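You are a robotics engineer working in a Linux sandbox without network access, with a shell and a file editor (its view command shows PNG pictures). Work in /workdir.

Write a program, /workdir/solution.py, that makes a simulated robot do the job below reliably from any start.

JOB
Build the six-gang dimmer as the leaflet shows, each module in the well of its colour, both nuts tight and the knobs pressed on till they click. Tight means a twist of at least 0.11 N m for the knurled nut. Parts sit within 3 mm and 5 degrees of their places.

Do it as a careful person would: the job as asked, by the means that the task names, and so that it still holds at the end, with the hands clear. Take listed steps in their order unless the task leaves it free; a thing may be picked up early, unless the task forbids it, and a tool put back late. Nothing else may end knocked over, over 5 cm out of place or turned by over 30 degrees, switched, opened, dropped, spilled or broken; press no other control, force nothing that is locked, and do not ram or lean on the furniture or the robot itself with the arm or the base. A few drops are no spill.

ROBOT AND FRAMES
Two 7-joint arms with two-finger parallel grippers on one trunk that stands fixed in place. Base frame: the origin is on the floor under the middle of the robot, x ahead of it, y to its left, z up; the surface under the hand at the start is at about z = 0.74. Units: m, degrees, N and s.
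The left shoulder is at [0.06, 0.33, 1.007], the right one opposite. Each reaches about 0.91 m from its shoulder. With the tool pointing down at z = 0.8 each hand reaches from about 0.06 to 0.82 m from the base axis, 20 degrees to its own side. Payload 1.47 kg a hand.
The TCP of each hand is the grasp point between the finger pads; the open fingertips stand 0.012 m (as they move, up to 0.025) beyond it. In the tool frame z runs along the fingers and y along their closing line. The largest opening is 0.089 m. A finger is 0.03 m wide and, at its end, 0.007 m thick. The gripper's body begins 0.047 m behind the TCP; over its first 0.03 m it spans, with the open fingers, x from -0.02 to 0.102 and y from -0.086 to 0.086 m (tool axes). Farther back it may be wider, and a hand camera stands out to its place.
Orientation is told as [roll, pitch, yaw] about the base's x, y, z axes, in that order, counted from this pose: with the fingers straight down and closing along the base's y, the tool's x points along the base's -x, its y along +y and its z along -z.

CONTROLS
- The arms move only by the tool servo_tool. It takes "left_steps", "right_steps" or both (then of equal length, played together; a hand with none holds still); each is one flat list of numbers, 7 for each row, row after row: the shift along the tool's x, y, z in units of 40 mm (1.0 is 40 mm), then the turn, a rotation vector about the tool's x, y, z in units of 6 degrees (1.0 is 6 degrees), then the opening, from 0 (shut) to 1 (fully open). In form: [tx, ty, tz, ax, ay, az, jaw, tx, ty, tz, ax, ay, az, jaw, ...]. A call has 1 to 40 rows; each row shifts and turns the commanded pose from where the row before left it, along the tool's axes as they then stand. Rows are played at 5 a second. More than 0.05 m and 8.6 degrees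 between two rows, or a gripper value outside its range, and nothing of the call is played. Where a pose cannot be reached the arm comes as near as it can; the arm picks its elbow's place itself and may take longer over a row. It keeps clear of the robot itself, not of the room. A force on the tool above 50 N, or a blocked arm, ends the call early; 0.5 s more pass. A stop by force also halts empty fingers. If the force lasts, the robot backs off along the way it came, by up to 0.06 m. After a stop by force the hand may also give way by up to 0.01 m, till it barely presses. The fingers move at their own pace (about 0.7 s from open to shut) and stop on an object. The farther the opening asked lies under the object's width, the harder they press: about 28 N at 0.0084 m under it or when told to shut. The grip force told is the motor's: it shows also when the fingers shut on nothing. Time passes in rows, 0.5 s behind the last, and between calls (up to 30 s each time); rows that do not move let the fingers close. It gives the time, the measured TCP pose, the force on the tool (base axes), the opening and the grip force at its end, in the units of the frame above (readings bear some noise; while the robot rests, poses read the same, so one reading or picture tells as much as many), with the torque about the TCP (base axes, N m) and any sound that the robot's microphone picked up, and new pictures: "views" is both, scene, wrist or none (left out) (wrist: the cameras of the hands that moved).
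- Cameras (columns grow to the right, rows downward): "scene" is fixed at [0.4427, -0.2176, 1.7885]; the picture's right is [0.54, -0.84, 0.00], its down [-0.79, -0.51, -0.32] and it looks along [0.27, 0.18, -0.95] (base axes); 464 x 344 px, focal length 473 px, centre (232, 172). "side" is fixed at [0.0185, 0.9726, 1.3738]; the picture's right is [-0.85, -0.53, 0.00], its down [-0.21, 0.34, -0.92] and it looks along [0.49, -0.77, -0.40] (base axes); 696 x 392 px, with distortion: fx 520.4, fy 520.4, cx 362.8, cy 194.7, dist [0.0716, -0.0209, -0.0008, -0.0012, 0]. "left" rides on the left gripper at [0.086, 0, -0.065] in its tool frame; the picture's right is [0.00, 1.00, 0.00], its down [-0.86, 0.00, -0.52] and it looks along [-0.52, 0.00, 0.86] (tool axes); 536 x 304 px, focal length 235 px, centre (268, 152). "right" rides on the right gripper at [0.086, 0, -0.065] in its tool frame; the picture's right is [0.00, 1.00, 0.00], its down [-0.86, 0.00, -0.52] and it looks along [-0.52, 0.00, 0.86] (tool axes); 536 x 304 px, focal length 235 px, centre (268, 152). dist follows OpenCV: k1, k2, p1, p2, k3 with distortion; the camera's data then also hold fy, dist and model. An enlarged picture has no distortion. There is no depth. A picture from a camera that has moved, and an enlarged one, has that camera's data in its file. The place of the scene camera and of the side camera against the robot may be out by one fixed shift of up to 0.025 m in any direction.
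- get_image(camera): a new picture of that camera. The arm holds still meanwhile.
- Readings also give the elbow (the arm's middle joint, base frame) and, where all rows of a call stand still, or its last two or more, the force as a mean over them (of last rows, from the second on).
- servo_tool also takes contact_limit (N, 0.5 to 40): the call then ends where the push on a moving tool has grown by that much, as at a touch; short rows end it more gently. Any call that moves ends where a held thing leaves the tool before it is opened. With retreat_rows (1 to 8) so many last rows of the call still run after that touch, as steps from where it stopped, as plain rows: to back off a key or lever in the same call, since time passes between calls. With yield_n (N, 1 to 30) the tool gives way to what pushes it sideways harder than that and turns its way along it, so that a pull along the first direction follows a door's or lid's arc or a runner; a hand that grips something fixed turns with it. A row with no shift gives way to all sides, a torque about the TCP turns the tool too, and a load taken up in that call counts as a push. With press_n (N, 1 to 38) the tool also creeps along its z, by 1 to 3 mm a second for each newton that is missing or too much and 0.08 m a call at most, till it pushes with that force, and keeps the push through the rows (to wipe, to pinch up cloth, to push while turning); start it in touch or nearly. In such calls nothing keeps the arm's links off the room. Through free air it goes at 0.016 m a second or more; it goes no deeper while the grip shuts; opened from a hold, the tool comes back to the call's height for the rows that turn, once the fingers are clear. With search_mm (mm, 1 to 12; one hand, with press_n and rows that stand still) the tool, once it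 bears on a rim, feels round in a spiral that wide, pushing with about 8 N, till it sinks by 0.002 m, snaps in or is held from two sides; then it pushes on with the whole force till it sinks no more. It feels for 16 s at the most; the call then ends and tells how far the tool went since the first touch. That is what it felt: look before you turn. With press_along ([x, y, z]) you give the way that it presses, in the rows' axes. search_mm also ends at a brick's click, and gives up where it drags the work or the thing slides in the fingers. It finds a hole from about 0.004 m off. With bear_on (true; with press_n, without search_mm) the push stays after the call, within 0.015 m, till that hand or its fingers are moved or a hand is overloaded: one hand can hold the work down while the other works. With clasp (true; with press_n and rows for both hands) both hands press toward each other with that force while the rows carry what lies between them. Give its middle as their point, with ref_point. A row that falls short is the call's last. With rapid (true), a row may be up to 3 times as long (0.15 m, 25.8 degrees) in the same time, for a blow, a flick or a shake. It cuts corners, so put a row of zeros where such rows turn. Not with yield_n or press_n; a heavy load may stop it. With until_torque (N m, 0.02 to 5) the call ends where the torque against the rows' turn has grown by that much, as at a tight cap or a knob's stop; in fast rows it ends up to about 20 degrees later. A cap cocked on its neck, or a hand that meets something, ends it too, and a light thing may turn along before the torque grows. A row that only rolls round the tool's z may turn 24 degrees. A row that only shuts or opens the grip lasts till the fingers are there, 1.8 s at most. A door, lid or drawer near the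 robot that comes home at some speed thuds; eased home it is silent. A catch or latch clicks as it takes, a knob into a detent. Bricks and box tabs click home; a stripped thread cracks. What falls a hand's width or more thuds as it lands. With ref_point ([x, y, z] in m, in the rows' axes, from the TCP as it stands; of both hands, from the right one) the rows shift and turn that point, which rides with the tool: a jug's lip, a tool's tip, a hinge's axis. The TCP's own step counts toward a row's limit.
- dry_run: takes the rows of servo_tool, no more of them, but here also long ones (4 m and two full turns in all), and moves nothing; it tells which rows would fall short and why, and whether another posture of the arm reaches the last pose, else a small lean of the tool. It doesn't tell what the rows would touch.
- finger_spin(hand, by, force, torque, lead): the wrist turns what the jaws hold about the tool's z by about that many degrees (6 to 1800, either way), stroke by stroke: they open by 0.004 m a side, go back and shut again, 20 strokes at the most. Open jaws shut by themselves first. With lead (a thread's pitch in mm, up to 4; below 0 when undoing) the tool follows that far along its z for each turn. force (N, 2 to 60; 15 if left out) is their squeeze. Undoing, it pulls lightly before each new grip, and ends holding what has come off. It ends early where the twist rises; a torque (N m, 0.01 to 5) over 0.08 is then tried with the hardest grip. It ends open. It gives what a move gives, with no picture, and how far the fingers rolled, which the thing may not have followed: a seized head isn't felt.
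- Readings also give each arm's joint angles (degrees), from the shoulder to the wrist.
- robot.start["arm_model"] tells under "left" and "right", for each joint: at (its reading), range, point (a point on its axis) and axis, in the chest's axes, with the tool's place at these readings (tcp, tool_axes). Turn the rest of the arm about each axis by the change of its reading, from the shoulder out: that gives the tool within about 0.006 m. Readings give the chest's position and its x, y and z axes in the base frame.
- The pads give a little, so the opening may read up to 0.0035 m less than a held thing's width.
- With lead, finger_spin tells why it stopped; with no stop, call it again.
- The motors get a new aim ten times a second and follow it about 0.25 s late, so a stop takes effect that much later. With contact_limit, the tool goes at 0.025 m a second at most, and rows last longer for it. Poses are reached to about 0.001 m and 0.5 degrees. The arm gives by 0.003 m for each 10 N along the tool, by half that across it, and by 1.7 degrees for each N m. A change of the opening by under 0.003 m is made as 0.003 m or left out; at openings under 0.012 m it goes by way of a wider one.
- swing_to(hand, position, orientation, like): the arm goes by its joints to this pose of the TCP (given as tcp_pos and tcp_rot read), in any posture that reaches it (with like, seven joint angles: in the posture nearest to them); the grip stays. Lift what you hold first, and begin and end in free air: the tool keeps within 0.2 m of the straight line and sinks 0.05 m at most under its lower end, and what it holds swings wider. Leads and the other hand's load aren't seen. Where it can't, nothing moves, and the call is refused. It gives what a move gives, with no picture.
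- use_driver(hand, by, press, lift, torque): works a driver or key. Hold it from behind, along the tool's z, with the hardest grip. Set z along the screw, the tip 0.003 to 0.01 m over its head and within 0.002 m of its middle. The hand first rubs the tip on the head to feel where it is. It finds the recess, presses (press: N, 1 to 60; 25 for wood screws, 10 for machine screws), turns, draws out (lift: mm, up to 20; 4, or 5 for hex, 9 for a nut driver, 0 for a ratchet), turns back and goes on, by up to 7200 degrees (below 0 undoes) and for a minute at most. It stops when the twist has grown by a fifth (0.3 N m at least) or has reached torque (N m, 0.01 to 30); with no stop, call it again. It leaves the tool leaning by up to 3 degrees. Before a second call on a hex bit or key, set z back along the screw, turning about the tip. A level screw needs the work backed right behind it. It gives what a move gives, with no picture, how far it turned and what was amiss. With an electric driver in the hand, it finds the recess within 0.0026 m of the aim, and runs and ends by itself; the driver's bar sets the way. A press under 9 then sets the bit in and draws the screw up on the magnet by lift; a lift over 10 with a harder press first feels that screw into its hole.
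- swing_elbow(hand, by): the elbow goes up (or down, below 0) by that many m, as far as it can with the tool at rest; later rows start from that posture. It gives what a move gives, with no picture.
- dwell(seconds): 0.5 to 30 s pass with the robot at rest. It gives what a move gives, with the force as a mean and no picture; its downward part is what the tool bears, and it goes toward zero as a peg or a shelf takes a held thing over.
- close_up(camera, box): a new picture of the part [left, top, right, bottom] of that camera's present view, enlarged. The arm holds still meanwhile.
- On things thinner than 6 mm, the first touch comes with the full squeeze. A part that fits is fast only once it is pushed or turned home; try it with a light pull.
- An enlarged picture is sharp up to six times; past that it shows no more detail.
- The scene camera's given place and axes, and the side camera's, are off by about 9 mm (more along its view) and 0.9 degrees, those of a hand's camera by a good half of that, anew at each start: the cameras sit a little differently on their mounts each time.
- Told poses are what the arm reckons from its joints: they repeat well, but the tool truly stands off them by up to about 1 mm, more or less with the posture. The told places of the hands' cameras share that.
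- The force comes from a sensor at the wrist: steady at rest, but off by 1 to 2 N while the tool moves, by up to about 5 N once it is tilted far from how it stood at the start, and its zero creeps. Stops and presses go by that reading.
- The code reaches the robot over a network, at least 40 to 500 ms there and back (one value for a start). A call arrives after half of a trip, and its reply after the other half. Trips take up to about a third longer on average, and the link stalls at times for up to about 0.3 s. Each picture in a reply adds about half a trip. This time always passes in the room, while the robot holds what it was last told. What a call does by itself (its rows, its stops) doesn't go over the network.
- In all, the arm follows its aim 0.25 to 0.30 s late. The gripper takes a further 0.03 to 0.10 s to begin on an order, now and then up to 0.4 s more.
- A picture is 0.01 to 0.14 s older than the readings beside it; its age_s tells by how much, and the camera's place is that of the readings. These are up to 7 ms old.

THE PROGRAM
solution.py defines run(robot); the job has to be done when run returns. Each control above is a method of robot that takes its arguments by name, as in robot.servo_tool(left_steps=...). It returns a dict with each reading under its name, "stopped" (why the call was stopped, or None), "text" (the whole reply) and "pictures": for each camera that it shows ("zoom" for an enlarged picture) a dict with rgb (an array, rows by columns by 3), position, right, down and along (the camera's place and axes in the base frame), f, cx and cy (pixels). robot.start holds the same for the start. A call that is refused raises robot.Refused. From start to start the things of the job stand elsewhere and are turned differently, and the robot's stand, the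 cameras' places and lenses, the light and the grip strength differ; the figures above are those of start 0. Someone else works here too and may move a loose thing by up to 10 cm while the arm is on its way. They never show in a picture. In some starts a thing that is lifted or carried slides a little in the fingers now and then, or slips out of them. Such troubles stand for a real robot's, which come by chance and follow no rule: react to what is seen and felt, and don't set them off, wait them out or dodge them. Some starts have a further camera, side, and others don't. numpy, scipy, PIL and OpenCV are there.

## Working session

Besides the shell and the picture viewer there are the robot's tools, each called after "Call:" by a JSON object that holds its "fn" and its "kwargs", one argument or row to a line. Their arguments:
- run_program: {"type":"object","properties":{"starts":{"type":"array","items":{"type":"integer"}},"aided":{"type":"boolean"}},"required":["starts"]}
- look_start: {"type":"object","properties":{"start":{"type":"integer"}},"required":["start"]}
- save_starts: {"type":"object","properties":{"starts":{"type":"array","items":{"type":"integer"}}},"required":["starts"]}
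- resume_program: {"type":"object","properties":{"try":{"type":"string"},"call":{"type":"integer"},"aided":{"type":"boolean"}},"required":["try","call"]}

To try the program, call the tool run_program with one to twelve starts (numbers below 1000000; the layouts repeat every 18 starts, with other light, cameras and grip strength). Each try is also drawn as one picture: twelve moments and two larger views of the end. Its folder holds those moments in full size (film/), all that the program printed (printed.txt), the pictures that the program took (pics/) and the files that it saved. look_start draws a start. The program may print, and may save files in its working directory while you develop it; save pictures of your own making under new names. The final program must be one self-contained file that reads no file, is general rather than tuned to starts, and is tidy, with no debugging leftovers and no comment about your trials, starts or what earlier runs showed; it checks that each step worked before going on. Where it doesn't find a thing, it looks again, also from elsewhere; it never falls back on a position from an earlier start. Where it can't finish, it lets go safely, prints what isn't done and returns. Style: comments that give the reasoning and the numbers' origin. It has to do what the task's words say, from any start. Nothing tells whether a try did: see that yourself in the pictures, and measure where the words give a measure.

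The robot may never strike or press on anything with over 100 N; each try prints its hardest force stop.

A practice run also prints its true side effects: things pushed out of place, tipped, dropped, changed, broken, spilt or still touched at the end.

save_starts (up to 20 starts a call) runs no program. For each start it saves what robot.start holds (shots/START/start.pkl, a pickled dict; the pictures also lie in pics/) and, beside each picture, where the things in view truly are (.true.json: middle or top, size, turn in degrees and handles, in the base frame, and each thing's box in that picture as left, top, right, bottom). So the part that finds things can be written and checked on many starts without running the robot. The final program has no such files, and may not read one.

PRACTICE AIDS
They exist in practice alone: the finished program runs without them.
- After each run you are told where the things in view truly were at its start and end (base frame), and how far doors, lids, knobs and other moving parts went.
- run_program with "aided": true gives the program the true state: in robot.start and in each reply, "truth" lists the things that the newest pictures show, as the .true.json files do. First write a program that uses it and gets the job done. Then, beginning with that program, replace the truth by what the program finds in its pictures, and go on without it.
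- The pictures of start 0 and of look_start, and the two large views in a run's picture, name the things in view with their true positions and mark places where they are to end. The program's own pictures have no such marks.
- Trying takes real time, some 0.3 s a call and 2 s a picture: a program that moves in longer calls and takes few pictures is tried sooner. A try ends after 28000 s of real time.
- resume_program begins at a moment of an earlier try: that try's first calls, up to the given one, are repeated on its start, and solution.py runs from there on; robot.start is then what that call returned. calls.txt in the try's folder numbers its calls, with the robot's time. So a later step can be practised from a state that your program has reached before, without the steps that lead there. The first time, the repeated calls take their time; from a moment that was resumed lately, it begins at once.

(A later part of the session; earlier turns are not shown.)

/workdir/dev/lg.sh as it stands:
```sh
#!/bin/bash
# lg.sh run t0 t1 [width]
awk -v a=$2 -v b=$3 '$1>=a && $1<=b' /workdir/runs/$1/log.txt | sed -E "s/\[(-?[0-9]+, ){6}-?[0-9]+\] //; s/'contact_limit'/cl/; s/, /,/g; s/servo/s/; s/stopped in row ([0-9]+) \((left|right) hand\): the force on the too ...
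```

Call:
{"fn": "run_program", "kwargs": {
  "starts": [100,101,103,107]
}}

```text
start 100: the program ran to its end; ended at 1275 s after 455 calls; force stops 0; side effects: none; picture: runs/034_start100/film.png
truly, at the start (base frame, m): dimmer module middle [0.725, -0.074, 0.762], turned 95.0 degrees; dimmer module middle [0.856, -0.359, 0.762], turned -133.0 degrees; dimmer module middle [0.793, -0.253, 0.762], turned 136.0 degrees; dimmer module middle [0.598, -0.136, 0.762], turned -169.0 degrees; dimmer module middle [0.614, -0.258, 0.762], turned -41.0 degrees; dimmer module middle [0.471, 0.054, 0.762], turned -151.0 degrees; faceplate middle [0.579, 0.204, 0.775], turned -64.0 degrees; knurled nut middle [0.485, -0.054, 0.747], turned -70.0 degrees; knurled nut middle [0.42, -0.094, 0.747], turned -20.0 degrees; dimmer knob middle [0.51, -0.103, 0.748], turned 148.0 degrees; dimmer knob middle [0.73, -0.286, 0.748], turned -6.0 degrees; dimmer knob middle [0.71, -0.404, 0.748], turned 84.0 degrees; dimmer knob middle [0.661, -0.1, 0.748], turned -91.0 degrees; dimmer knob middle [0.795, 0.056, 0.748], turned -89.0 degrees; dimmer knob middle [0.732, 0.094, 0.748], turned 65.0 degrees; plate rest middle [0.579, 0.204, 0.758], turned -64.0 degrees
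truly, at the end (base frame, m): dimmer module middle [0.64, -0.016, 0.766], turned 90.0 degrees; dimmer module middle [0.64, 0.02, 0.766], turned -90.0 degrees; dimmer module middle [0.64, 0.056, 0.766], turned -90.0 degrees; dimmer module middle [0.58, -0.016, 0.766], turned -90.0 degrees; dimmer module middle [0.58, 0.021, 0.766], turned 90.0 degrees; dimmer module middle [0.58, 0.056, 0.766], turned -90.0 degrees; faceplate middle [0.61, 0.02, 0.773], turned -90.0 degrees; knurled nut middle [0.61, 0.081, 0.783], turned -166.0 degrees; knurled nut middle [0.61, -0.041, 0.783], turned -85.0 degrees; dimmer knob middle [0.58, -0.016, 0.786], turned 133.0 degrees; dimmer knob middle [0.64, 0.056, 0.786], turned 68.0 degrees; dimmer knob middle [0.58, 0.056, 0.786], turned 170.0 degrees; dimmer knob middle [0.58, 0.021, 0.786], turned -76.0 degrees; dimmer knob middle [0.64, 0.02, 0.786], turned -163.0 degrees; dimmer knob middle [0.64, -0.016, 0.786], turned -10.0 degrees; plate rest middle [0.579, 0.204, 0.758], turned -64.0 degrees
370 s: no knob stands at [ 0.61 -0.08]
933 s: the fingers did not find the knob
1135 s: no part that is needed can be taken
The dimmer is built.
t=1275 cpu=38 pics=116

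start 101: the program ran to its end; ended at 1209 s after 458 calls; force stops 1, the hardest at 50 N; side effects: none; picture: runs/034_start101/film.png
truly, at the start (base frame, m): dimmer module middle [0.549, 0.029, 0.762], turned -61.0 degrees; dimmer module middle [0.641, -0.296, 0.762], turned 103.0 degrees; dimmer module middle [0.708, -0.179, 0.762], turned 97.0 degrees; dimmer module middle [0.713, -0.511, 0.762], turned -12.0 degrees; dimmer module middle [0.746, -0.27, 0.762], turned -32.0 degrees; dimmer module middle [0.728, 0.103, 0.762], turned 134.0 degrees; faceplate middle [0.529, 0.19, 0.775], turned -75.0 degrees; knurled nut middle [0.678, -0.235, 0.747], turned -136.0 degrees; knurled nut middle [0.629, -0.451, 0.747], turned 101.0 degrees; dimmer knob middle [0.818, -0.183, 0.748], turned 44.0 degrees; dimmer knob middle [0.625, -0.212, 0.748], turned 49.0 degrees; dimmer knob middle [0.794, -0.113, 0.748], turned -114.0 degrees; dimmer knob middle [0.702, -0.118, 0.748], turned -32.0 degrees; dimmer knob middle [0.656, 0.202, 0.748], turned -90.0 degrees; dimmer knob middle [0.631, 0.145, 0.748], turned -153.0 degrees; plate rest middle [0.529, 0.19, 0.758], turned -75.0 degrees
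truly, at the end (base frame, m): dimmer module middle [0.69, -0.065, 0.766], turned -90.0 degrees; dimmer module middle [0.69, -0.029, 0.766], turned -90.0 degrees; dimmer module middle [0.69, 0.005, 0.766], turned 90.0 degrees; dimmer module middle [0.63, -0.066, 0.766], turned 90.0 degrees; dimmer module middle [0.63, -0.03, 0.766], turned 90.0 degrees; dimmer module middle [0.63, 0.006, 0.766], turned 90.0 degrees; faceplate middle [0.661, -0.03, 0.773], turned -90.0 degrees; knurled nut middle [0.66, 0.031, 0.783], turned -80.0 degrees; knurled nut middle [0.66, -0.091, 0.783], turned -172.0 degrees; dimmer knob middle [0.69, -0.065, 0.786], turned 119.0 degrees; dimmer knob middle [0.63, 0.006, 0.786], turned 124.0 degrees; dimmer knob middle [0.69, -0.029, 0.786], turned -39.0 degrees; dimmer knob middle [0.63, -0.03, 0.786], turned 44.0 degrees; dimmer knob middle [0.69, 0.005, 0.786], turned -165.0 degrees; dimmer knob middle [0.63, -0.066, 0.786], turned 132.0 degrees; plate rest middle [0.529, 0.19, 0.758], turned -75.0 degrees
324 s: the module does not go in
The dimmer is built.
t=1209 cpu=38 pics=111

start 103: the program ran to its end; ended at 1127 s after 475 calls; force stops 0; side effects: none; picture: runs/034_start103/film.png
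truly, at the start (base frame, m): dimmer module middle [0.68, -0.184, 0.762], turned 147.0 degrees; dimmer module middle [0.573, -0.081, 0.762], turned -152.0 degrees; dimmer module middle [0.819, -0.196, 0.762], turned -123.0 degrees; dimmer module middle [0.61, -0.305, 0.762], turned -115.0 degrees; dimmer module middle [0.738, 0.087, 0.762], turned -25.0 degrees; dimmer module middle [0.435, 0.065, 0.762], turned 165.0 degrees; faceplate middle [0.502, 0.341, 0.775], turned -115.0 degrees; knurled nut middle [0.69, 0.001, 0.747], turned -40.0 degrees; knurled nut middle [0.638, -0.005, 0.747], turned 82.0 degrees; dimmer knob middle [0.719, 0.2, 0.748], turned -59.0 degrees; dimmer knob middle [0.469, -0.104, 0.748], turned -14.0 degrees; dimmer knob middle [0.727, -0.053, 0.748], turned 22.0 degrees; dimmer knob middle [0.516, 0.174, 0.748], turned -14.0 degrees; dimmer knob middle [0.703, 0.357, 0.748], turned -53.0 degrees; dimmer knob middle [0.789, 0.438, 0.748], turned -8.0 degrees; plate rest middle [0.502, 0.341, 0.758], turned -115.0 degrees
truly, at the end (base frame, m): dimmer module middle [0.58, 0.155, 0.766], turned -90.0 degrees; dimmer module middle [0.58, 0.12, 0.766], turned -90.0 degrees; dimmer module middle [0.64, 0.156, 0.766], turned -90.0 degrees; dimmer module middle [0.58, 0.084, 0.766], turned 90.0 degrees; dimmer module middle [0.64, 0.12, 0.766], turned -90.0 degrees; dimmer module middle [0.64, 0.085, 0.766], turned 90.0 degrees; faceplate middle [0.61, 0.12, 0.773], turned -90.0 degrees; knurled nut middle [0.61, 0.181, 0.783], turned -101.0 degrees; knurled nut middle [0.61, 0.059, 0.783], turned 96.0 degrees; dimmer knob middle [0.64, 0.12, 0.786], turned -149.0 degrees; dimmer knob middle [0.58, 0.084, 0.786], turned -59.0 degrees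; dimmer knob middle [0.64, 0.156, 0.786], turned -38.0 degrees; dimmer knob middle [0.58, 0.12, 0.786], turned -91.0 degrees; dimmer knob middle [0.64, 0.085, 0.786], turned -144.0 degrees; dimmer knob middle [0.58, 0.155, 0.786], turned -97.0 degrees; plate rest middle [0.502, 0.341, 0.758], turned -115.0 degrees
179 s: the part slipped out of the fingers
The dimmer is built.
t=1127 cpu=45 pics=123

start 107: the program ran to its end; ended at 1499 s after 548 calls; force stops 0; side effects: none; picture: runs/034_start107/film.png
truly, at the start (base frame, m): dimmer module middle [0.463, -0.185, 0.762], turned 79.0 degrees; dimmer module middle [0.647, -0.282, 0.762], turned 146.0 degrees; dimmer module middle [0.842, -0.079, 0.762], turned 116.0 degrees; dimmer module middle [0.583, -0.359, 0.762], turned 112.0 degrees; dimmer module middle [0.446, 0.149, 0.762], turned -29.0 degrees; dimmer module middle [0.444, 0.024, 0.762], turned -29.0 degrees; faceplate middle [0.596, 0.353, 0.775], turned -119.0 degrees; knurled nut middle [0.452, 0.234, 0.747], turned 119.0 degrees; knurled nut middle [0.739, 0.129, 0.747], turned -172.0 degrees; dimmer knob middle [0.637, -0.218, 0.748], turned 2.0 degrees; dimmer knob middle [0.693, -0.03, 0.748], turned -117.0 degrees; dimmer knob middle [0.53, -0.144, 0.748], turned 8.0 degrees; dimmer knob middle [0.818, 0.039, 0.748], turned 159.0 degrees; dimmer knob middle [0.756, 0.226, 0.748], turned -133.0 degrees; dimmer knob middle [0.712, 0.415, 0.748], turned -160.0 degrees
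truly, at the end (base frame, m): dimmer module middle [0.58, 0.156, 0.766], turned 90.0 degrees; dimmer module middle [0.64, 0.121, 0.766], turned -90.0 degrees; dimmer module middle [0.64, 0.156, 0.766], turned 90.0 degrees; dimmer module middle [0.58, 0.084, 0.766], turned -90.0 degrees; dimmer module middle [0.58, 0.12, 0.766], turned -90.0 degrees; dimmer module middle [0.64, 0.085, 0.766], turned -90.0 degrees; faceplate middle [0.61, 0.121, 0.773], turned 90.0 degrees; knurled nut middle [0.61, 0.059, 0.783], turned 26.0 degrees; knurled nut middle [0.61, 0.181, 0.783], turned 96.0 degrees; dimmer knob middle [0.58, 0.156, 0.786], turned 77.0 degrees; dimmer knob middle [0.58, 0.12, 0.786], turned -177.0 degrees; dimmer knob middle [0.58, 0.084, 0.786], turned -36.0 degrees; dimmer knob middle [0.64, 0.156, 0.786], turned 85.0 degrees; dimmer knob middle [0.64, 0.121, 0.786], turned 152.0 degrees; dimmer knob middle [0.64, 0.085, 0.786], turned 124.0 degrees; plate rest middle [0.596, 0.353, 0.758], turned -119.0 degrees
297 s: the part slipped out of the fingers
1084 s: the part slipped out of the fingers
The dimmer is built.
t=1498 cpu=47 pics=153
```

```bash
cd /workdir; dev/lg.sh 034_start101 285 420 250 | head -70
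```

```text
 285.3 fetch/insert #137 r s 13 {cl: 4.0} [690.6,2.8,800.9] [0.2,10.1,-89.9] F [0.5,0.8,-0.6] w 38.1 
 287.5 fetch/insert #138 r s 12 {cl: 4.0} [690.3,4.2,796.0] [0.2,10.1,-89.9] F [0.1,1.1,0.1] w 38.1 ["TOUCH 7
 288.9 fetch/insert #139 r s 3 {'press_n': 5} [690.2,4.3,795.8] [0.2,10.2,-89.9] F [-2.7,1.1,4.8] w 38.1 
 288.9 insert/see_held FIT 47 module q 0.97 [690.2,5.7,750.7] yaw 90.1 d [0.0,-0.2,-0.6] [0.0,0.0,0.0]
 306.9 fetch/insert #141 r s 1 {'press_n': 8,'search_mm': 4} [689.8,5.9,788.5] [0.3,8.8,-88.5] F [-3.7,-2.0,11.3] w 38.1 ['the right tool went since the first touch: [-0.0004,0.0013,0.0]']
 306.9 fetch/insert SETBACK the module does not go in
 309.6 travel/rise #142 r s 9 [688.5,8.1,846.7] [0.3,8.4,-88.1] F [0.5,0.4,-1.0] w 38.1 
 311.2 travel/rise #143 r s 4 [690.4,5.4,851.8] [0.2,8.9,-88.6] F [0.5,0.5,-0.8] w 38.1 
 314.2 set_down/travel #144 r s 11 [639.1,-300.9,851.2] [0.0,10.1,-93.7] F [0.0,1.2,-0.9] w 38.1 
 318.0 fetch/set_down #145 r s 15 {cl: 4.0} [638.7,-301.5,792.3] [0.0,10.1,-93.7] F [0.2,0.7,-0.6] w 38.1 
 320.5 fetch/set_down #146 r s 7 {cl: 3} [639.0,-301.9,784.4] [0.0,10.0,-93.7] F [0.2,0.5,0.3] w 38.1 ["TOUCH 7
 321.9 set_down/release #147 r s 2 [639.0,-301.8,784.4] [0.0,10.0,-93.7] F [0.1,0.8,0.1] w 49.9 
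 324.1 release/rise #148 r s 7 [638.7,-301.7,831.4] [0.0,10.0,-93.7] F [0.3,0.5,-0.3] w 49.9 
 325.5 let_go/release #149 r s 2 [638.7,-301.7,831.4] [0.0,10.0,-93.7] F [0.0,0.4,-0.2] w 56.8 
 328.6 look/travel #150 r s 11 [641.7,-38.7,904.1] [-0.1,0.1,-153.7] F [0.2,0.7,-0.4] w 60.1 
 328.6 check_slots/sits FIT 48 module q 0.17 [691.2,-61.2,741.5] yaw 90.3 d [4.2,-1.2,-1.5] [0.3,0.9,0.3]
 328.6 check_slots/sits FIT 49 module q 0.28 [687.4,7.6,744.3] yaw 90.0 d [1.8,2.6,1.3] [-0.4,0.2,0.0]
 333.3 look/travel #153 r s 15 [668.5,-47.5,904.1] [0.2,0.2,-63.7] F [0.3,0.6,0.0] w 60.1 
 333.3 check_slots/sits FIT 50 module q 0.34 [688.7,-67.1,747.9] yaw 89.8 d [-1.7,1.4,4.9] [-0.0,0.5,-0.2]
 333.3 check_slots/sits FIT 51 module q 0.33 [691.4,5.8,739.6] yaw 89.8 d [0.1,-1.4,-3.4] [0.2,0.1,-0.2]
 340.1 look/travel #156 r s 26 [650.5,-11.8,903.9] [0.1,-0.2,116.7] F [0.4,0.4,-0.1] w 60.1 
 340.1 check_slots/sits FIT 52 module q 0.28 [689.8,-66.9,747.3] yaw 90.0 d [-1.5,0.2,4.3] [0.0,-0.2,-0.0]
 340.1 check_slots/sits FIT 53 module q 0.36 [689.2,7.5,747.7] yaw 89.6 d [1.7,0.8,4.7] [0.2,-0.7,-0.4]
 342.9 travel/park #159 r s 6 [599.8,-12.3,983.9] [0.1,-0.2,116.8] F [0.2,0.5,-0.1] w 60.1 
 346.3 travel/park #160 r swing 0 [419.4,-449.0,1001.2] [0.1,0.1,-179.9] F [-0.1,0.5,-0.2] w 60.1 
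 349.7 survey/travel #161 l s 9 [490.8,250.5,998.5] [0.0,31.1,-179.9] F [0.2,0.1,0.0] w 20.0 
 352.4 survey/travel #163 l s 7 [650.6,240.6,999.1] [0.0,31.1,-179.9] F [0.4,0.0,0.2] w 20.0 
 354.7 survey/travel #165 l s 6 [760.1,220.8,999.1] [0.0,31.1,-179.9] F [0.3,0.0,0.1] w 20.0 
 357.9 survey/travel #167 l s 10 [760.4,501.0,1000.0] [-0.1,31.1,-179.9] F [0.3,0.0,0.2] w 20.0 
 360.4 survey/travel #169 l s 6 [649.6,510.7,999.8] [-0.1,31.1,-179.9] F [0.4,-0.1,0.0] w 20.0 
 362.9 survey/travel #171 l s 7 [489.9,520.5,1000.0] [-0.1,31.1,-179.9] F [0.4,-0.1,-0.1] w 20.0 
 365.1 travel/park #173 l swing 0 [420.5,450.9,1000.4] [0.2,0.1,180.0] F [0.6,-0.4,0.2] w 20.0 
 367.7 survey/travel #174 r s 9 [489.1,-249.5,1001.1] [0.1,31.2,-179.9] F [0.6,0.3,-0.4] w 20.0 
 370.3 survey/travel #176 r s 7 [649.9,-240.0,1000.7] [0.1,31.1,-179.9] F [0.2,0.6,-0.7] w 20.0 
 372.8 survey/travel #178 r s 6 [759.9,-219.7,1000.1] [0.1,31.1,-179.9] F [0.6,0.3,0.0] w 20.0 
 376.0 survey/travel #180 r s 10 [759.5,-499.4,1000.9] [0.1,31.2,-179.9] F [0.9,0.4,-0.1] w 20.0 
 378.4 survey/travel #182 r s 6 [649.3,-509.3,1001.2] [0.0,30.9,179.9] F [0.5,0.3,-0.6] w 20.0 
 380.9 survey/travel #184 r s 7 [489.8,-519.3,1001.0] [0.0,30.9,179.9] F [0.7,0.4,-0.3] w 20.0 
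 380.9 take_stock RECOUNT 54 [('module','red')] [('k',430.0,188.0),('k',436.0,162.0),('k',596.0,-120.0),('k',604.0,56.0),('mr',641.0,-303.0)]
 387.4 look/travel #186 r s 10 [503.7,-308.8,848.8] [-0.2,44.8,-177.3] F [0.6,0.2,-0.5] w 88.9 
 389.7 travel/park #188 r s 5 [504.3,-308.6,928.8] [-0.2,44.9,-177.3] F [0.3,0.5,-0.6] w 88.9 
 393.0 travel/park #189 r swing 0 [420.4,-449.7,1000.8] [-0.2,0.0,179.9] F [0.8,0.7,-0.1] w 88.9 
 395.8 look/travel #190 r s 10 [600.0,-303.9,855.6] [0.1,31.0,-177.1] F [0.4,0.0,-0.6] w 88.9 
 398.4 look/travel #192 r s 7 [626.8,-172.6,871.9] [0.0,14.3,-177.4] F [0.4,0.3,0.1] w 88.9 
 401.6 look/travel #194 r s 10 [638.2,-432.0,871.2] [0.1,14.3,-177.4] F [0.0,0.2,-0.3] w 88.9 
 401.6 search LOCATE 66 module red 0.80 [639.2,-301.4,755.0] tilt 0 near [641.0,-303.0,758.0] 576
 401.6 fetch PLAN right ('module','red',[639.2,-301.4,755.0],0) lean 10>10 w 0.038 0.05 facing 85 cost 2.2 clear 42.4 [35.6,-30.0] 0 cpu 0.0
 412.0 look/travel #196 r s 14 [635.7,-341.2,855.5] [0.1,10.2,-94.5] F [0.3,0.8,-0.2] w 49.9 
 412.0 fetch/inspect FIT 71 module q 1.00 [639.1,-300.5,740.0] yaw 86.0 d [0.1,0.1,0.0] [0.0,0.0,-2.0]
 412.0 fetch PLAN right ('module','red',[639.1,-300.5,755.0],0) lean 10>10 w 0.038 0.05 facing 86 cost 2.2 clear 41.2 [35.6,-30.0] 0 cpu 0.0
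 414.8 take/travel #199 r s 5 [638.8,-301.4,848.7] [0.1,10.2,-94.1] F [0.1,0.7,-0.4] w 49.9 
 419.0 fetch/take #200 r s 17 {cl: 5} [638.7,-301.8,783.4] [0.1,10.2,-94.1] F [0.1,0.8,-0.2] w 49.9 
```

```bash
cd /workdir; grep -E "SETBACK|RECOUNT|LOCATE|PLAN|PARTS" runs/034_start100/log.txt | awk '$1>340' | cut -c1-260 | head -70
```

```text
 366.2 fit_plate/fetch PARTS [('n', 420.0, -95.0), ('n', 482.0, -54.0), ('k', 506.0, -104.0), ('k', 660.0, -100.0), ('k', 730.0, 94.0), ('k', 792.0, 56.0), ('k', 710.0, -402.0), ('k', 730.0, -286.0), ('k', 606.0, -78.0)]
 366.2 fit_plate/fetch PLAN right ('knob', None, [606.0, -78.0, 748.0], 0) lean 10>10 w 0.024 0.036 facing 75 cost 7.3 clear 2.4 None None cpu 0.4
 369.6 fetch/inspect SETBACK no knob stands at [ 0.61 -0.08]
 372.4 fit_plate PARTS [('n', 420.0, -95.0), ('n', 482.0, -54.0), ('k', 506.0, -104.0), ('k', 660.0, -98.0), ('k', 730.0, 94.0), ('k', 792.0, 56.0), ('k', 710.0, -402.0), ('k', 730.0, -286.0), ('k?', 606.0, -78.0)]
 372.4 fit_plate PLAN left None lean 45>45 w 0.051 0.063 facing -64 cost 1.6 clear 34.3 None 180 cpu 0.0
 419.6 fit_plate PARTS [('n', 420.0, -95.0), ('n', 482.0, -54.0), ('k', 506.0, -104.0), ('k', 660.0, -98.0), ('k', 730.0, 94.0), ('k', 792.0, 56.0), ('k', 710.0, -402.0), ('k', 730.0, -286.0), ('k?', 606.0, -78.0)]
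 419.6 fit_plate PLAN left None lean 45>45 w 0.051 0.063 facing -90 cost 1.2 clear 32.5 None 180 cpu 0.0
 421.8 fetch PARTS [('n', 420.0, -95.0), ('n', 482.0, -54.0), ('k', 506.0, -104.0), ('k', 660.0, -98.0), ('k', 730.0, 94.0), ('k', 792.0, 56.0), ('k', 710.0, -402.0), ('k', 730.0, -286.0), ('k?', 606.0, -78.0)]
 421.8 fetch PLAN left ('nut', None, [420.4, -95.4, 746.8], 0) lean 0>0 w 0.018 0.03 facing -45 cost 0.6 clear 30.3 [-61.0, 0.0] 180 cpu 0.1
 426.5 fetch PARTS [('n', 419.0, -94.0), ('n', 484.0, -53.0), ('k', 506.0, -104.0), ('k', 660.0, -98.0), ('k', 730.0, 94.0), ('k', 792.0, 56.0), ('k', 710.0, -402.0), ('k', 730.0, -286.0), ('k?', 606.0, -78.0)]
 426.5 fetch PLAN left ('nut', None, [418.5, -94.1, 746.8], 0) lean 0>0 w 0.018 0.03 facing -45 cost 0.6 clear 31.5 [-61.0, 0.0] 180 cpu 0.0
 645.7 fetch PARTS [('n', 484.0, -53.0), ('k', 506.0, -104.0), ('k', 660.0, -98.0), ('k', 730.0, 94.0), ('k', 792.0, 56.0), ('k', 710.0, -402.0), ('k', 730.0, -286.0), ('k?', 606.0, -78.0)]
 645.7 fetch PLAN left ('nut', None, [483.7, -52.9, 746.8], 0) lean 0>0 w 0.018 0.03 facing -15 cost 0.9 clear 13.8 [61.0, 0.0] 180 cpu 0.0
 651.2 fetch PARTS [('n', 484.0, -54.0), ('k', 510.0, -104.0), ('k', 660.0, -98.0), ('k', 730.0, 94.0), ('k', 792.0, 56.0), ('k', 710.0, -402.0), ('k', 730.0, -286.0), ('k?', 606.0, -78.0)]
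 651.2 fetch PLAN left ('nut', None, [484.0, -54.0, 746.8], 0) lean 0>0 w 0.018 0.03 facing -15 cost 0.9 clear 15.3 [61.0, 0.0] 180 cpu 0.0
 874.2 fetch PARTS [('k', 510.0, -104.0), ('k', 660.0, -98.0), ('k', 730.0, 94.0), ('k', 792.0, 56.0), ('k', 710.0, -402.0), ('k', 730.0, -286.0), ('k?', 606.0, -78.0)]
 874.2 fetch PLAN left ('knob', None, [510.0, -104.0, 748.0], 0) lean 0>0 w 0.024 0.036 facing -75 cost 0.9 clear 14.6 [-35.6, 30.0] 180 cpu 0.2
 878.8 fetch PARTS [('k', 509.0, -103.0), ('k', 660.0, -98.0), ('k', 730.0, 94.0), ('k', 792.0, 56.0), ('k', 710.0, -402.0), ('k', 730.0, -286.0), ('k?', 606.0, -78.0)]
 878.8 fetch PLAN left ('knob', None, [508.6, -103.1, 748.0], 0) lean 0>0 w 0.024 0.036 facing -75 cost 0.9 clear 13.7 [-35.6, 30.0] 180 cpu 0.0
 913.5 fetch PARTS [('k', 660.0, -98.0), ('k', 730.0, 94.0), ('k', 792.0, 56.0), ('k', 710.0, -402.0), ('k', 730.0, -286.0), ('k?', 606.0, -78.0)]
 913.5 fetch PLAN right ('knob', None, [730.0, -286.0, 748.0], 0) lean 0>0 w 0.024 0.036 facing -0 cost 1.1 clear 56.5 [35.6, 30.0] 0 cpu 0.1
 924.2 fetch PARTS [('k', 660.0, -98.0), ('k', 730.0, 94.0), ('k', 792.0, 56.0), ('k', 710.0, -402.0), ('k', 729.0, -286.0), ('k?', 606.0, -78.0)]
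 924.2 fetch PLAN right ('knob', None, [728.8, -285.6, 748.0], 0) lean 0>0 w 0.024 0.036 facing -0 cost 0.6 clear 56.8 [35.6, 30.0] 0 cpu 0.0
 933.1 fetch/take SETBACK the fingers did not find the knob
 949.5 search LOCATE 74 knob None 0.47 [608.7, -63.2, 745.2] tilt 71 near [606.0, -72.0, 766.0] 2960
 964.5 search LOCATE 78 knob None 0.03 [714.9, -250.4, 752.0] tilt 90 near [729.0, -286.0, 750.0] 1600
 964.5 fetch PARTS [('k', 660.0, -98.0), ('k', 730.0, 94.0), ('k', 792.0, 56.0), ('k', 710.0, -402.0)]
 964.5 fetch PLAN right ('knob', None, [710.0, -402.0, 748.0], 0) lean 0>0 w 0.024 0.036 facing -0 cost 0.6 clear 199.0 [35.6, 30.0] 0 cpu 0.2
 969.8 fetch PARTS [('k', 660.0, -98.0), ('k', 730.0, 94.0), ('k', 792.0, 56.0), ('k', 709.0, -404.0)]
 969.8 fetch PLAN right ('knob', None, [709.1, -403.7, 748.0], 0) lean 0>0 w 0.024 0.036 facing -0 cost 0.6 clear 200.7 [35.6, 30.0] 0 cpu 0.0
1005.9 fetch PARTS [('k', 660.0, -98.0), ('k', 730.0, 94.0), ('k', 792.0, 56.0)]
1005.9 fetch PLAN right ('knob', None, [660.0, -98.0, 748.0], 0) lean 0>0 w 0.024 0.036 facing 75 cost 1.1 clear 9.5 [0.0, 30.0] 0 cpu 0.1
1010.7 fetch PARTS [('k', 660.0, -99.0), ('k', 730.0, 94.0), ('k', 792.0, 56.0)]
1010.7 fetch PLAN right ('knob', None, [659.7, -99.0, 748.0], 0) lean 0>0 w 0.024 0.036 facing 75 cost 1.1 clear 10.4 [0.0, 30.0] 0 cpu 0.0
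1045.1 fetch PARTS [('k', 730.0, 94.0), ('k', 792.0, 56.0)]
1045.1 fetch PLAN left ('knob', None, [730.0, 94.0, 748.0], 0) lean 10>10 w 0.024 0.036 facing -15 cost 1.6 clear 9.1 [-35.6, -30.0] 180 cpu 0.1
1056.3 fetch PARTS [('k', 731.0, 94.0), ('k', 792.0, 56.0)]
1056.3 fetch PLAN left ('knob', None, [730.9, 93.6, 748.0], 0) lean 10>10 w 0.024 0.036 facing -15 cost 1.1 clear 9.9 [-35.6, -30.0] 180 cpu 0.0
1092.6 fetch PARTS [('k', 792.0, 56.0)]
1092.6 fetch PLAN left ('knob', None, [792.0, 56.0, 748.0], 0) lean 20>20 w 0.024 0.036 facing -15 cost 2.1 clear 11.5 [0.0, -30.0] 180 cpu 0.0
1098.5 fetch PARTS [('k', 794.0, 56.0)]
1098.5 fetch PLAN left ('knob', None, [794.5, 56.3, 748.0], 0) lean 20>20 w 0.024 0.036 facing -15 cost 2.2 clear 9.4 [0.0, -30.0] 180 cpu 0.0
1135.1 fetch PARTS []
1135.1 fetch PLAN none
1135.1 fetch SETBACK no part that is needed can be taken
1198.2 take_stock RECOUNT 97 [('knob', None)] [('k', 684.0, -86.0), ('k', 638.0, 154.0), ('k', 634.0, -84.0), ('k', 534.0, -84.0), ('k', 714.0, -216.0)]
1221.4 search LOCATE 109 knob None 0.75 [714.1, -215.5, 748.0] tilt 0 near [714.0, -216.0, 750.0] 1600
1221.4 fetch PARTS [('k', 714.0, -216.0)]
1221.4 fetch PLAN right ('knob', None, [714.1, -215.5, 748.0], 0) lean 10>10 w 0.024 0.036 facing 4 cost 1.1 clear 72.7 [35.6, -30.0] 0 cpu 0.0
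1227.2 fetch PARTS [('k', 715.0, -215.0)]
1227.2 fetch PLAN right ('knob', None, [714.6, -215.4, 748.0], 0) lean 10>10 w 0.024 0.036 facing 15 cost 1.1 clear 75.3 [35.6, -30.0] 0 cpu 0.0
```

```bash
cd /workdir; dev/lg.sh 034_start101 255 286 250; grep -n -E "50 N|above|force" runs/034_start101/log.txt | grep -v "changed by as much" | cut -c1-400 | head; grep -E "#14[01]" runs/034_start101/log.txt | cut -c1-600; tail -n +1 runs/034_start101/calls.txt | sed -n 138,146p | cut -c1-300
```

```text
 256.9 fetch/insert #121 r s 13 {cl: 4.0} [690.6,-31.8,801.7] [-0.2,10.2,-90.3] F [0.2,0.4,-0.5] w 38.1 
 259.0 fetch/insert #122 r s 12 {cl: 4.0} [690.5,-31.7,795.4] [-0.2,10.2,-90.3] F [0.0,0.6,-0.4] w 38.1 ["TOUCH 6
 260.3 fetch/insert #123 r s 3 {'press_n': 5} [690.3,-31.9,788.6] [-0.2,10.2,-90.3] F [-0.2,0.9,1.1] w 38.1 
 261.6 fetch/insert #124 r s 2 {cl: 4.0} [689.8,-32.0,788.5] [0.5,10.0,-89.7] F [0.3,2.0,2.6] w 38.1 
 263.1 seat_module/release #125 r s 2 [689.8,-32.9,786.2] [0.0,9.9,-89.8] F [-1.3,0.0,-0.3] w 43.6 
 265.3 release/rise #126 r s 7 [689.7,-32.6,835.3] [0.1,9.9,-89.8] F [0.0,0.2,0.0] w 44.0 
 265.3 seat_module/sits FIT 43 module q 0.96 [690.2,-29.4,743.6] yaw 90.1 d [0.4,-0.2,0.6] [-0.1,-0.7,0.1]
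 265.3 fetch PLAN right ('module','red',[707.9,-179.9,755.0],0) lean 10>10 w 0.038 0.05 facing 96 cost 2.2 clear 32.2 [35.6,-30.0] 0 cpu 0.0
 268.3 look/travel #128 r s 8 [711.8,-219.5,857.1] [0.4,9.9,-83.8] F [0.2,0.5,-0.2] w 49.9 
 268.3 fetch/inspect FIT 45 module q 1.00 [708.2,-179.0,740.0] yaw 96.5 d [0.3,-0.1,0.0] [0.0,0.0,0.5]
 268.3 fetch PLAN right ('module','red',[708.2,-179.0,755.0],0) lean 10>10 w 0.038 0.05 facing 97 cost 2.2 clear 32.5 [35.6,-30.0] 0 cpu 0.0
 271.0 take/travel #131 r s 5 [707.9,-179.8,850.4] [-0.1,9.8,-83.5] F [0.1,0.7,0.2] w 49.9 
 275.2 fetch/take #132 r s 17 {cl: 5} [708.4,-179.9,784.2] [-0.1,9.8,-83.5] F [0.1,0.8,0.1] w 49.9 
 276.6 fetch/take #133 r s 2 [708.5,-179.8,784.5] [-0.1,9.8,-83.5] F [0.2,0.6,0.0] w 38.1 
 276.6 take/see_held FIT 46 module q 0.98 [707.9,-178.8,740.0] yaw 96.5 d [0.2,0.8,-0.0] [0.0,0.0,0.0]
 279.5 travel/rise #135 r s 8 [708.3,-179.7,852.0] [-0.1,9.8,-83.5] F [0.1,0.1,-0.7] w 38.1 
 281.9 insert/travel #136 r s 8 [690.3,4.1,851.3] [0.2,10.1,-89.8] F [0.0,0.2,-0.7] w 38.1 
 285.3 fetch/insert #137 r s 13 {cl: 4.0} [690.6,2.8,800.9] [0.2,10.1,-89.9] F [0.5,0.8,-0.6] w 38.1 
291: 591.0 fetch/tighten_nut #282 r finge 0 {'by': 360, 'force': 15, 'torque': 0.13, 'lead': 0.8} [659.9, -89.7, 808.6] [0.0, -0.3, 90.1] F [0.0, 0.4, -0.4] w 27.5 [31, 45, -13, 79, 11, 57, 106] ['fingers rolled: 360.0', 'strokes: 3']
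294: 646.8 fetch/tighten_nut #285 r finge 0 {'by': 900, 'force': 15, 'torque': 0.13, 'lead': 0.8} [660.3, -90.8, 803.3] [0.7, 0.3, 89.8] F [0.0, 0.3, -0.3] w 26.4 [32, 46, -14, 78, 12, 58, 106] ['fingers rolled: 900.0', 'strokes: 6']
297: 717.3 fetch/tighten_nut #288 r finge 0 {'by': 900, 'force': 15, 'torque': 0.13, 'lead': 0.8} [659.8, -90.0, 802.2] [0.4, 0.0, 159.0] F [-0.3, 0.8, 0.0] w 26.8 [23, 45, -1, 79, 1, 56, 42] ['fingers rolled: 858.0', 'strokes: 8', 'stopped: the twist at the wrist rose to the torque asked for']
300: 732.8 fetch/tighten_nut #291 r finge 0 {'by': 60, 'force': 15, 'torque': 0.17, 'lead': 0.8} [660.0, -90.5, 804.3] [0.0, -0.1, -105.7] F [0.5, 0.6, -0.1] w 27.5 [10, 46, 17, 79, -14, 57, -45] ['fingers rolled: 10.0', 'strokes: 2', 'stopped: the twist at the wrist rose to the torque asked for']
326: 796.3 fetch/tighten_nut #314 r finge 0 {'by': 360, 'force': 15, 'torque': 0.13, 'lead': 0.8} [660.0, 31.4, 809.0] [0.2, -0.2, 89.6] F [-0.2, 0.8, -0.3] w 27.5 [37, 60, -11, 53, 11, 69, 117] ['fingers rolled: 360.0', 'strokes: 3']
329: 860.3 fetch/tighten_nut #317 r finge 0 {'by': 900, 'force': 15, 'torque': 0.13, 'lead': 0.8} [659.2, 32.5, 802.1] [0.6, -0.2, 151.4] F [0.0, 1.2, 0.0] w 26.8 [32, 60, -2, 52, 2, 69, 59] ['fingers rolled: 862.0', 'strokes: 7']
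332: 915.0 fetch/tighten_nut #320 r finge 0 {'by': 900, 'force': 15, 'torque': 0.13, 'lead': 0.8} [659.9, 31.7, 802.2] [0.4, -0.1, 90.3] F [0.0, 1.1, 0.4] w 27.5 [37, 60, -12, 52, 12, 68, 116] ['fingers rolled: 900.0', 'strokes: 6']
335: 929.9 fetch/tighten_nut #323 r finge 0 {'by': 900, 'force': 15, 'torque': 0.13, 'lead': 0.8} [659.8, 31.8, 803.7] [0.0, -0.2, -97.0] F [0.1, 1.3, 0.0] w 27.3 [24, 60, 16, 53, -15, 68, -46] ['fingers rolled: 1.0', 'strokes: 2', 'stopped: the twist at the wrist rose to the torque asked for']
338: 943.7 fetch/tighten_nut #326 r finge 0 {'by': 60, 'force': 15, 'torque': 0.17, 'lead': 0.8} [659.6, 31.9, 803.8] [-0.1, 0.0, -102.8] F [0.1, 1.0, 0.2] w 27.5 [24, 60, 15, 53, -14, 68, -41] ['fingers rolled: 1.0', 'strokes: 2', 'stopped: the twist at the wrist rose to the torque asked for']
483:1201.5 park #453 l swing 0  [420.4, 450.0, 999.7] [0.1, 0.0, 179.8] F [-0.2, -0.1, 0.5] w 0.0 [-16, -18, -2, 130, -1, 68, -18] ['stops so far: 1, the hardest at 50 N', 'stopped (right hand): the force on the tool passed its limit at 50 N (the readings are from after the stop); the commanded pose is now the measured one']
 306.9 fetch/insert #141 r servo 1 {'press_n': 8, 'search_mm': 4} [689.8, 5.9, 788.5] [0.3, 8.8, -88.5] F [-3.7, -2.0, 11.3] w 38.1 [7, 66, 38, 56, -29, 63, -54] ['the right tool went since the first touch: [-0.0004, 0.0013, 0.0]']
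138 285.3 s servo_tool
139 287.5 s servo_tool
140 288.9 s servo_tool
141 289.1 s close_up
142 306.9 s servo_tool
143 309.6 s servo_tool
144 311.2 s servo_tool
145 314.2 s servo_tool
146 318.0 s servo_tool
```

```bash
cd /workdir; dev/lg.sh 034_start100 913 950 220; cat dev/show.py
```

```text
 913.5 fetch/click_knob #282 l s 8 {'press_n': 26} [580.5,-15.8,818.2] [-0.3,-0.1,90.2] F [-11.3,9.1,26.1] w 0.0 ['heard: snap']
 913.5 fetch PLAN right ('knob',None,[730.0,-286.0,748.0],0) lean 0>0 w 0.024 0.036 facing -0 cost 1.1 clear 56.5 [35.6,30.0] 0 cpu 0.1
 915.8 park/rise #283 l s 6 [579.9,-15.5,829.7] [-0.2,0.2,90.2] F [-0.6,0.1,-0.1] w 0.0 
 917.8 travel/park #284 l s 5 [580.1,-14.8,909.9] [-0.2,0.2,90.2] F [-0.6,0.0,-0.3] w 0.0 
 920.8 travel/park #285 l swing 0 [421.6,449.4,999.7] [-0.2,0.1,180.0] F [-0.6,0.0,-0.2] w 0.0 
 924.2 look/travel #286 r s 12 [709.9,-285.6,860.4] [-0.2,-0.1,-180.0] F [0.0,0.7,-1.1] w 36.1 
 924.2 fetch/inspect FIT 73 knob q 0.78 [728.8,-285.6,740.0] yaw 0.0 d [-1.2,0.4,0.0] [0.0,0.0,0.0]
 924.2 fetch PLAN right ('knob',None,[728.8,-285.6,748.0],0) lean 0>0 w 0.024 0.036 facing -0 cost 0.6 clear 56.8 [35.6,30.0] 0 cpu 0.0
 927.2 take/travel #289 r s 4 [729.5,-285.1,835.9] [-0.1,-0.1,-180.0] F [-0.3,0.4,-0.9] w 36.1 
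 931.5 fetch/take #290 r s 17 {cl: 5} [729.2,-284.9,769.4] [-0.1,-0.1,-180.0] F [-0.3,0.4,-1.0] w 36.1 
 933.1 fetch/take #291 r s 2 [729.3,-284.9,769.8] [-0.2,-0.1,-180.0] F [-0.2,0.5,-0.9] w 14.1 
 933.1 fetch/take SETBACK the fingers did not find the knob
 934.6 let_go/release #292 r s 2 [729.3,-284.9,769.8] [-0.2,-0.1,-180.0] F [-0.3,0.4,-0.9] w 20.9 
 937.2 release/rise #293 r s 8 [729.1,-285.0,831.3] [-0.2,-0.1,-180.0] F [-0.2,0.6,-1.0] w 20.9 
 940.4 look/travel #294 r s 11 [465.6,-142.5,842.0] [-0.3,45.1,-155.4] F [0.0,0.6,-0.9] w 88.9 
 943.0 look/travel #296 r s 6 [569.5,-94.5,849.3] [0.0,31.1,-155.1] F [0.0,0.3,-1.2] w 88.9 
 945.9 look/travel #298 r s 7 [544.5,36.8,864.6] [-0.2,14.2,-155.1] F [0.0,0.4,-1.3] w 88.9 
 949.5 look/travel #300 r s 10 [654.0,-198.6,864.4] [-0.2,14.3,-155.1] F [0.0,0.6,-0.8] w 88.9 
 949.5 search LOCATE 74 knob None 0.47 [608.7,-63.2,745.2] tilt 71 near [606.0,-72.0,766.0] 2960
"""show.py run cols scale idx... : pictures with their fits (start red, result cyan)"""
from off import *
D,arms=loadrun(sys.argv[1]); ims=[]
for i in map(int,sys.argv[4:]):
    p=D['pics'][i]; m=arms[p['hand']].mount
    if 'calibrate' in p['tag']: arms[p['hand']].mount=np.zeros(6)
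    v=mk(p,arms); im=p['rgb'].astype(np.float32)
    for f in p['fits']: im=draw(v,f['kind'],Pose(*f['pose']),draw(v,f['kind'],Pose(*f['start']),im,(255,0,255)))
    im=np.uint8(im); cv2.putText(im,'%d %s %s'%(i,p['tag'][-22:],[round(float(f['q']),2) for f in p['fits']]),(3,14),0,0.5,(255,255,0),1,cv2.LINE_AA); ims.append(im); arms[p['hand']].mount=m
sheet(ims,int(sys.argv[2]),sc=float(sys.argv[3]))
```

```bash
cd /workdir; tail -14 runs/034_start101/log.txt | cut -c1-330; python dev/show.py 034_start100 3 1 73 72 74 >/dev/null 2>&1; cd dev; python show.py 034_start100 3 0.9 72 73 74 75 76 77
```

```text
1183.7 fetch/insert #444 r servo 4 {'contact_limit': 4.0} [690.2, -67.4, 825.2] [0.1, 20.0, -89.7] F [-0.3, 1.0, 0.2] w 23.1 [-6, 52, 34, 76, -9, 52, -69] 
1187.2 fetch/insert #445 r servo 13 {'contact_limit': 4.0} [690.4, -67.3, 812.0] [0.1, 20.0, -89.7] F [0.2, 1.6, 1.0] w 23.1 [-5, 53, 34, 76, -9, 51, -69] ["stopped in row 13 (right hand): the force on the tool changed by as much as was asked; the commanded pose now lies on the row's line, as far along as the tool got"]
1188.6 fetch/insert #446 r servo 3 {'press_n': 5} [690.4, -67.2, 811.9] [0.3, 20.1, -89.6] F [0.1, 1.2, 4.5] w 23.1 [-6, 53, 34, 76, -9, 50, -69] 
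1190.0 click_knob/release #447 r servo 2  [689.8, -67.4, 809.3] [-0.2, 19.9, -89.8] F [-0.3, 1.1, 0.5] w 30.4 [-5, 53, 34, 76, -9, 51, -69] 
1191.8 release/rise #448 r servo 5  [690.2, -67.6, 835.5] [-0.2, 19.9, -89.8] F [-0.2, 1.0, 0.2] w 30.4 [-6, 51, 34, 75, -9, 54, -69] 
1193.4 feel_top/travel #449 r servo 4  [689.3, -59.0, 838.7] [-0.2, 19.9, -90.3] F [-0.2, 1.3, 0.9] w 30.4 [-5, 51, 34, 75, -9, 54, -68] 
1194.8 click_knob/feel_top #450 r servo 2  [689.4, -59.1, 838.6] [-0.2, 19.9, -90.3] F [-0.1, 1.2, 0.7] w 0.0 [-5, 51, 34, 75, -9, 54, -68] 
1198.1 click_knob/feel_top #451 r servo 14 {'contact_limit': 3} [689.8, -59.1, 823.9] [-0.2, 19.9, -90.3] F [-0.2, 1.0, 1.4] w 0.0 [-4, 52, 34, 75, -9, 52, -68] ["stopped in row 13 (right hand): the force on the tool changed by as much as was asked; the commanded pose now lies on the row's line, as far along as the tool got"]
1200.5 fetch/click_knob #452 r servo 8 {'press_n': 26} [690.4, -56.9, 822.3] [0.2, 20.0, -90.2] F [-10.1, -2.6, 25.6] w 0.0 [-4, 53, 34, 75, -9, 52, -68] ['heard: snap']
1201.5 park #453 l swing 0  [420.4, 450.0, 999.7] [0.1, 0.0, 179.8] F [-0.2, -0.1, 0.5] w 0.0 [-16, -18, -2, 130, -1, 68, -18] ['stops so far: 1, the hardest at 50 N', 'stopped (right hand): the force on the tool passed its limit at 50 N (the readings are from after the stop); the commanded pose is now the measured one']
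1203.5 park/rise #454 r servo 6  [690.6, -57.5, 850.9] [-0.2, 19.9, -90.3] F [-0.1, 0.9, 0.6] w 0.0 [-4, 51, 34, 73, -8, 55, -68] ['stops so far: 1, the hardest at 50 N']
1205.3 park/rise #455 r servo 5  [690.9, -56.9, 835.2] [0.3, 20.1, -90.1] F [-0.1, 1.0, 0.9] w 0.0 [-4, 52, 34, 75, -9, 53, -68] ['stops so far: 1, the hardest at 50 N']
1207.4 park #456 r servo 6  [599.5, -56.0, 914.6] [0.3, 20.1, -90.1] F [0.3, 0.9, 0.9] w 0.0 [-14, 29, 42, 99, -1, 50, -67] ['stops so far: 1, the hardest at 50 N']
1209.3 park #457 r swing 0  [418.6, -449.9, 1001.3] [-0.1, 0.4, -180.0] F [0.1, 0.9, 0.8] w 0.0 [-16, -19, -2, 131, -1, 68, -18] ['stops so far: 1, the hardest at 50 N']
```

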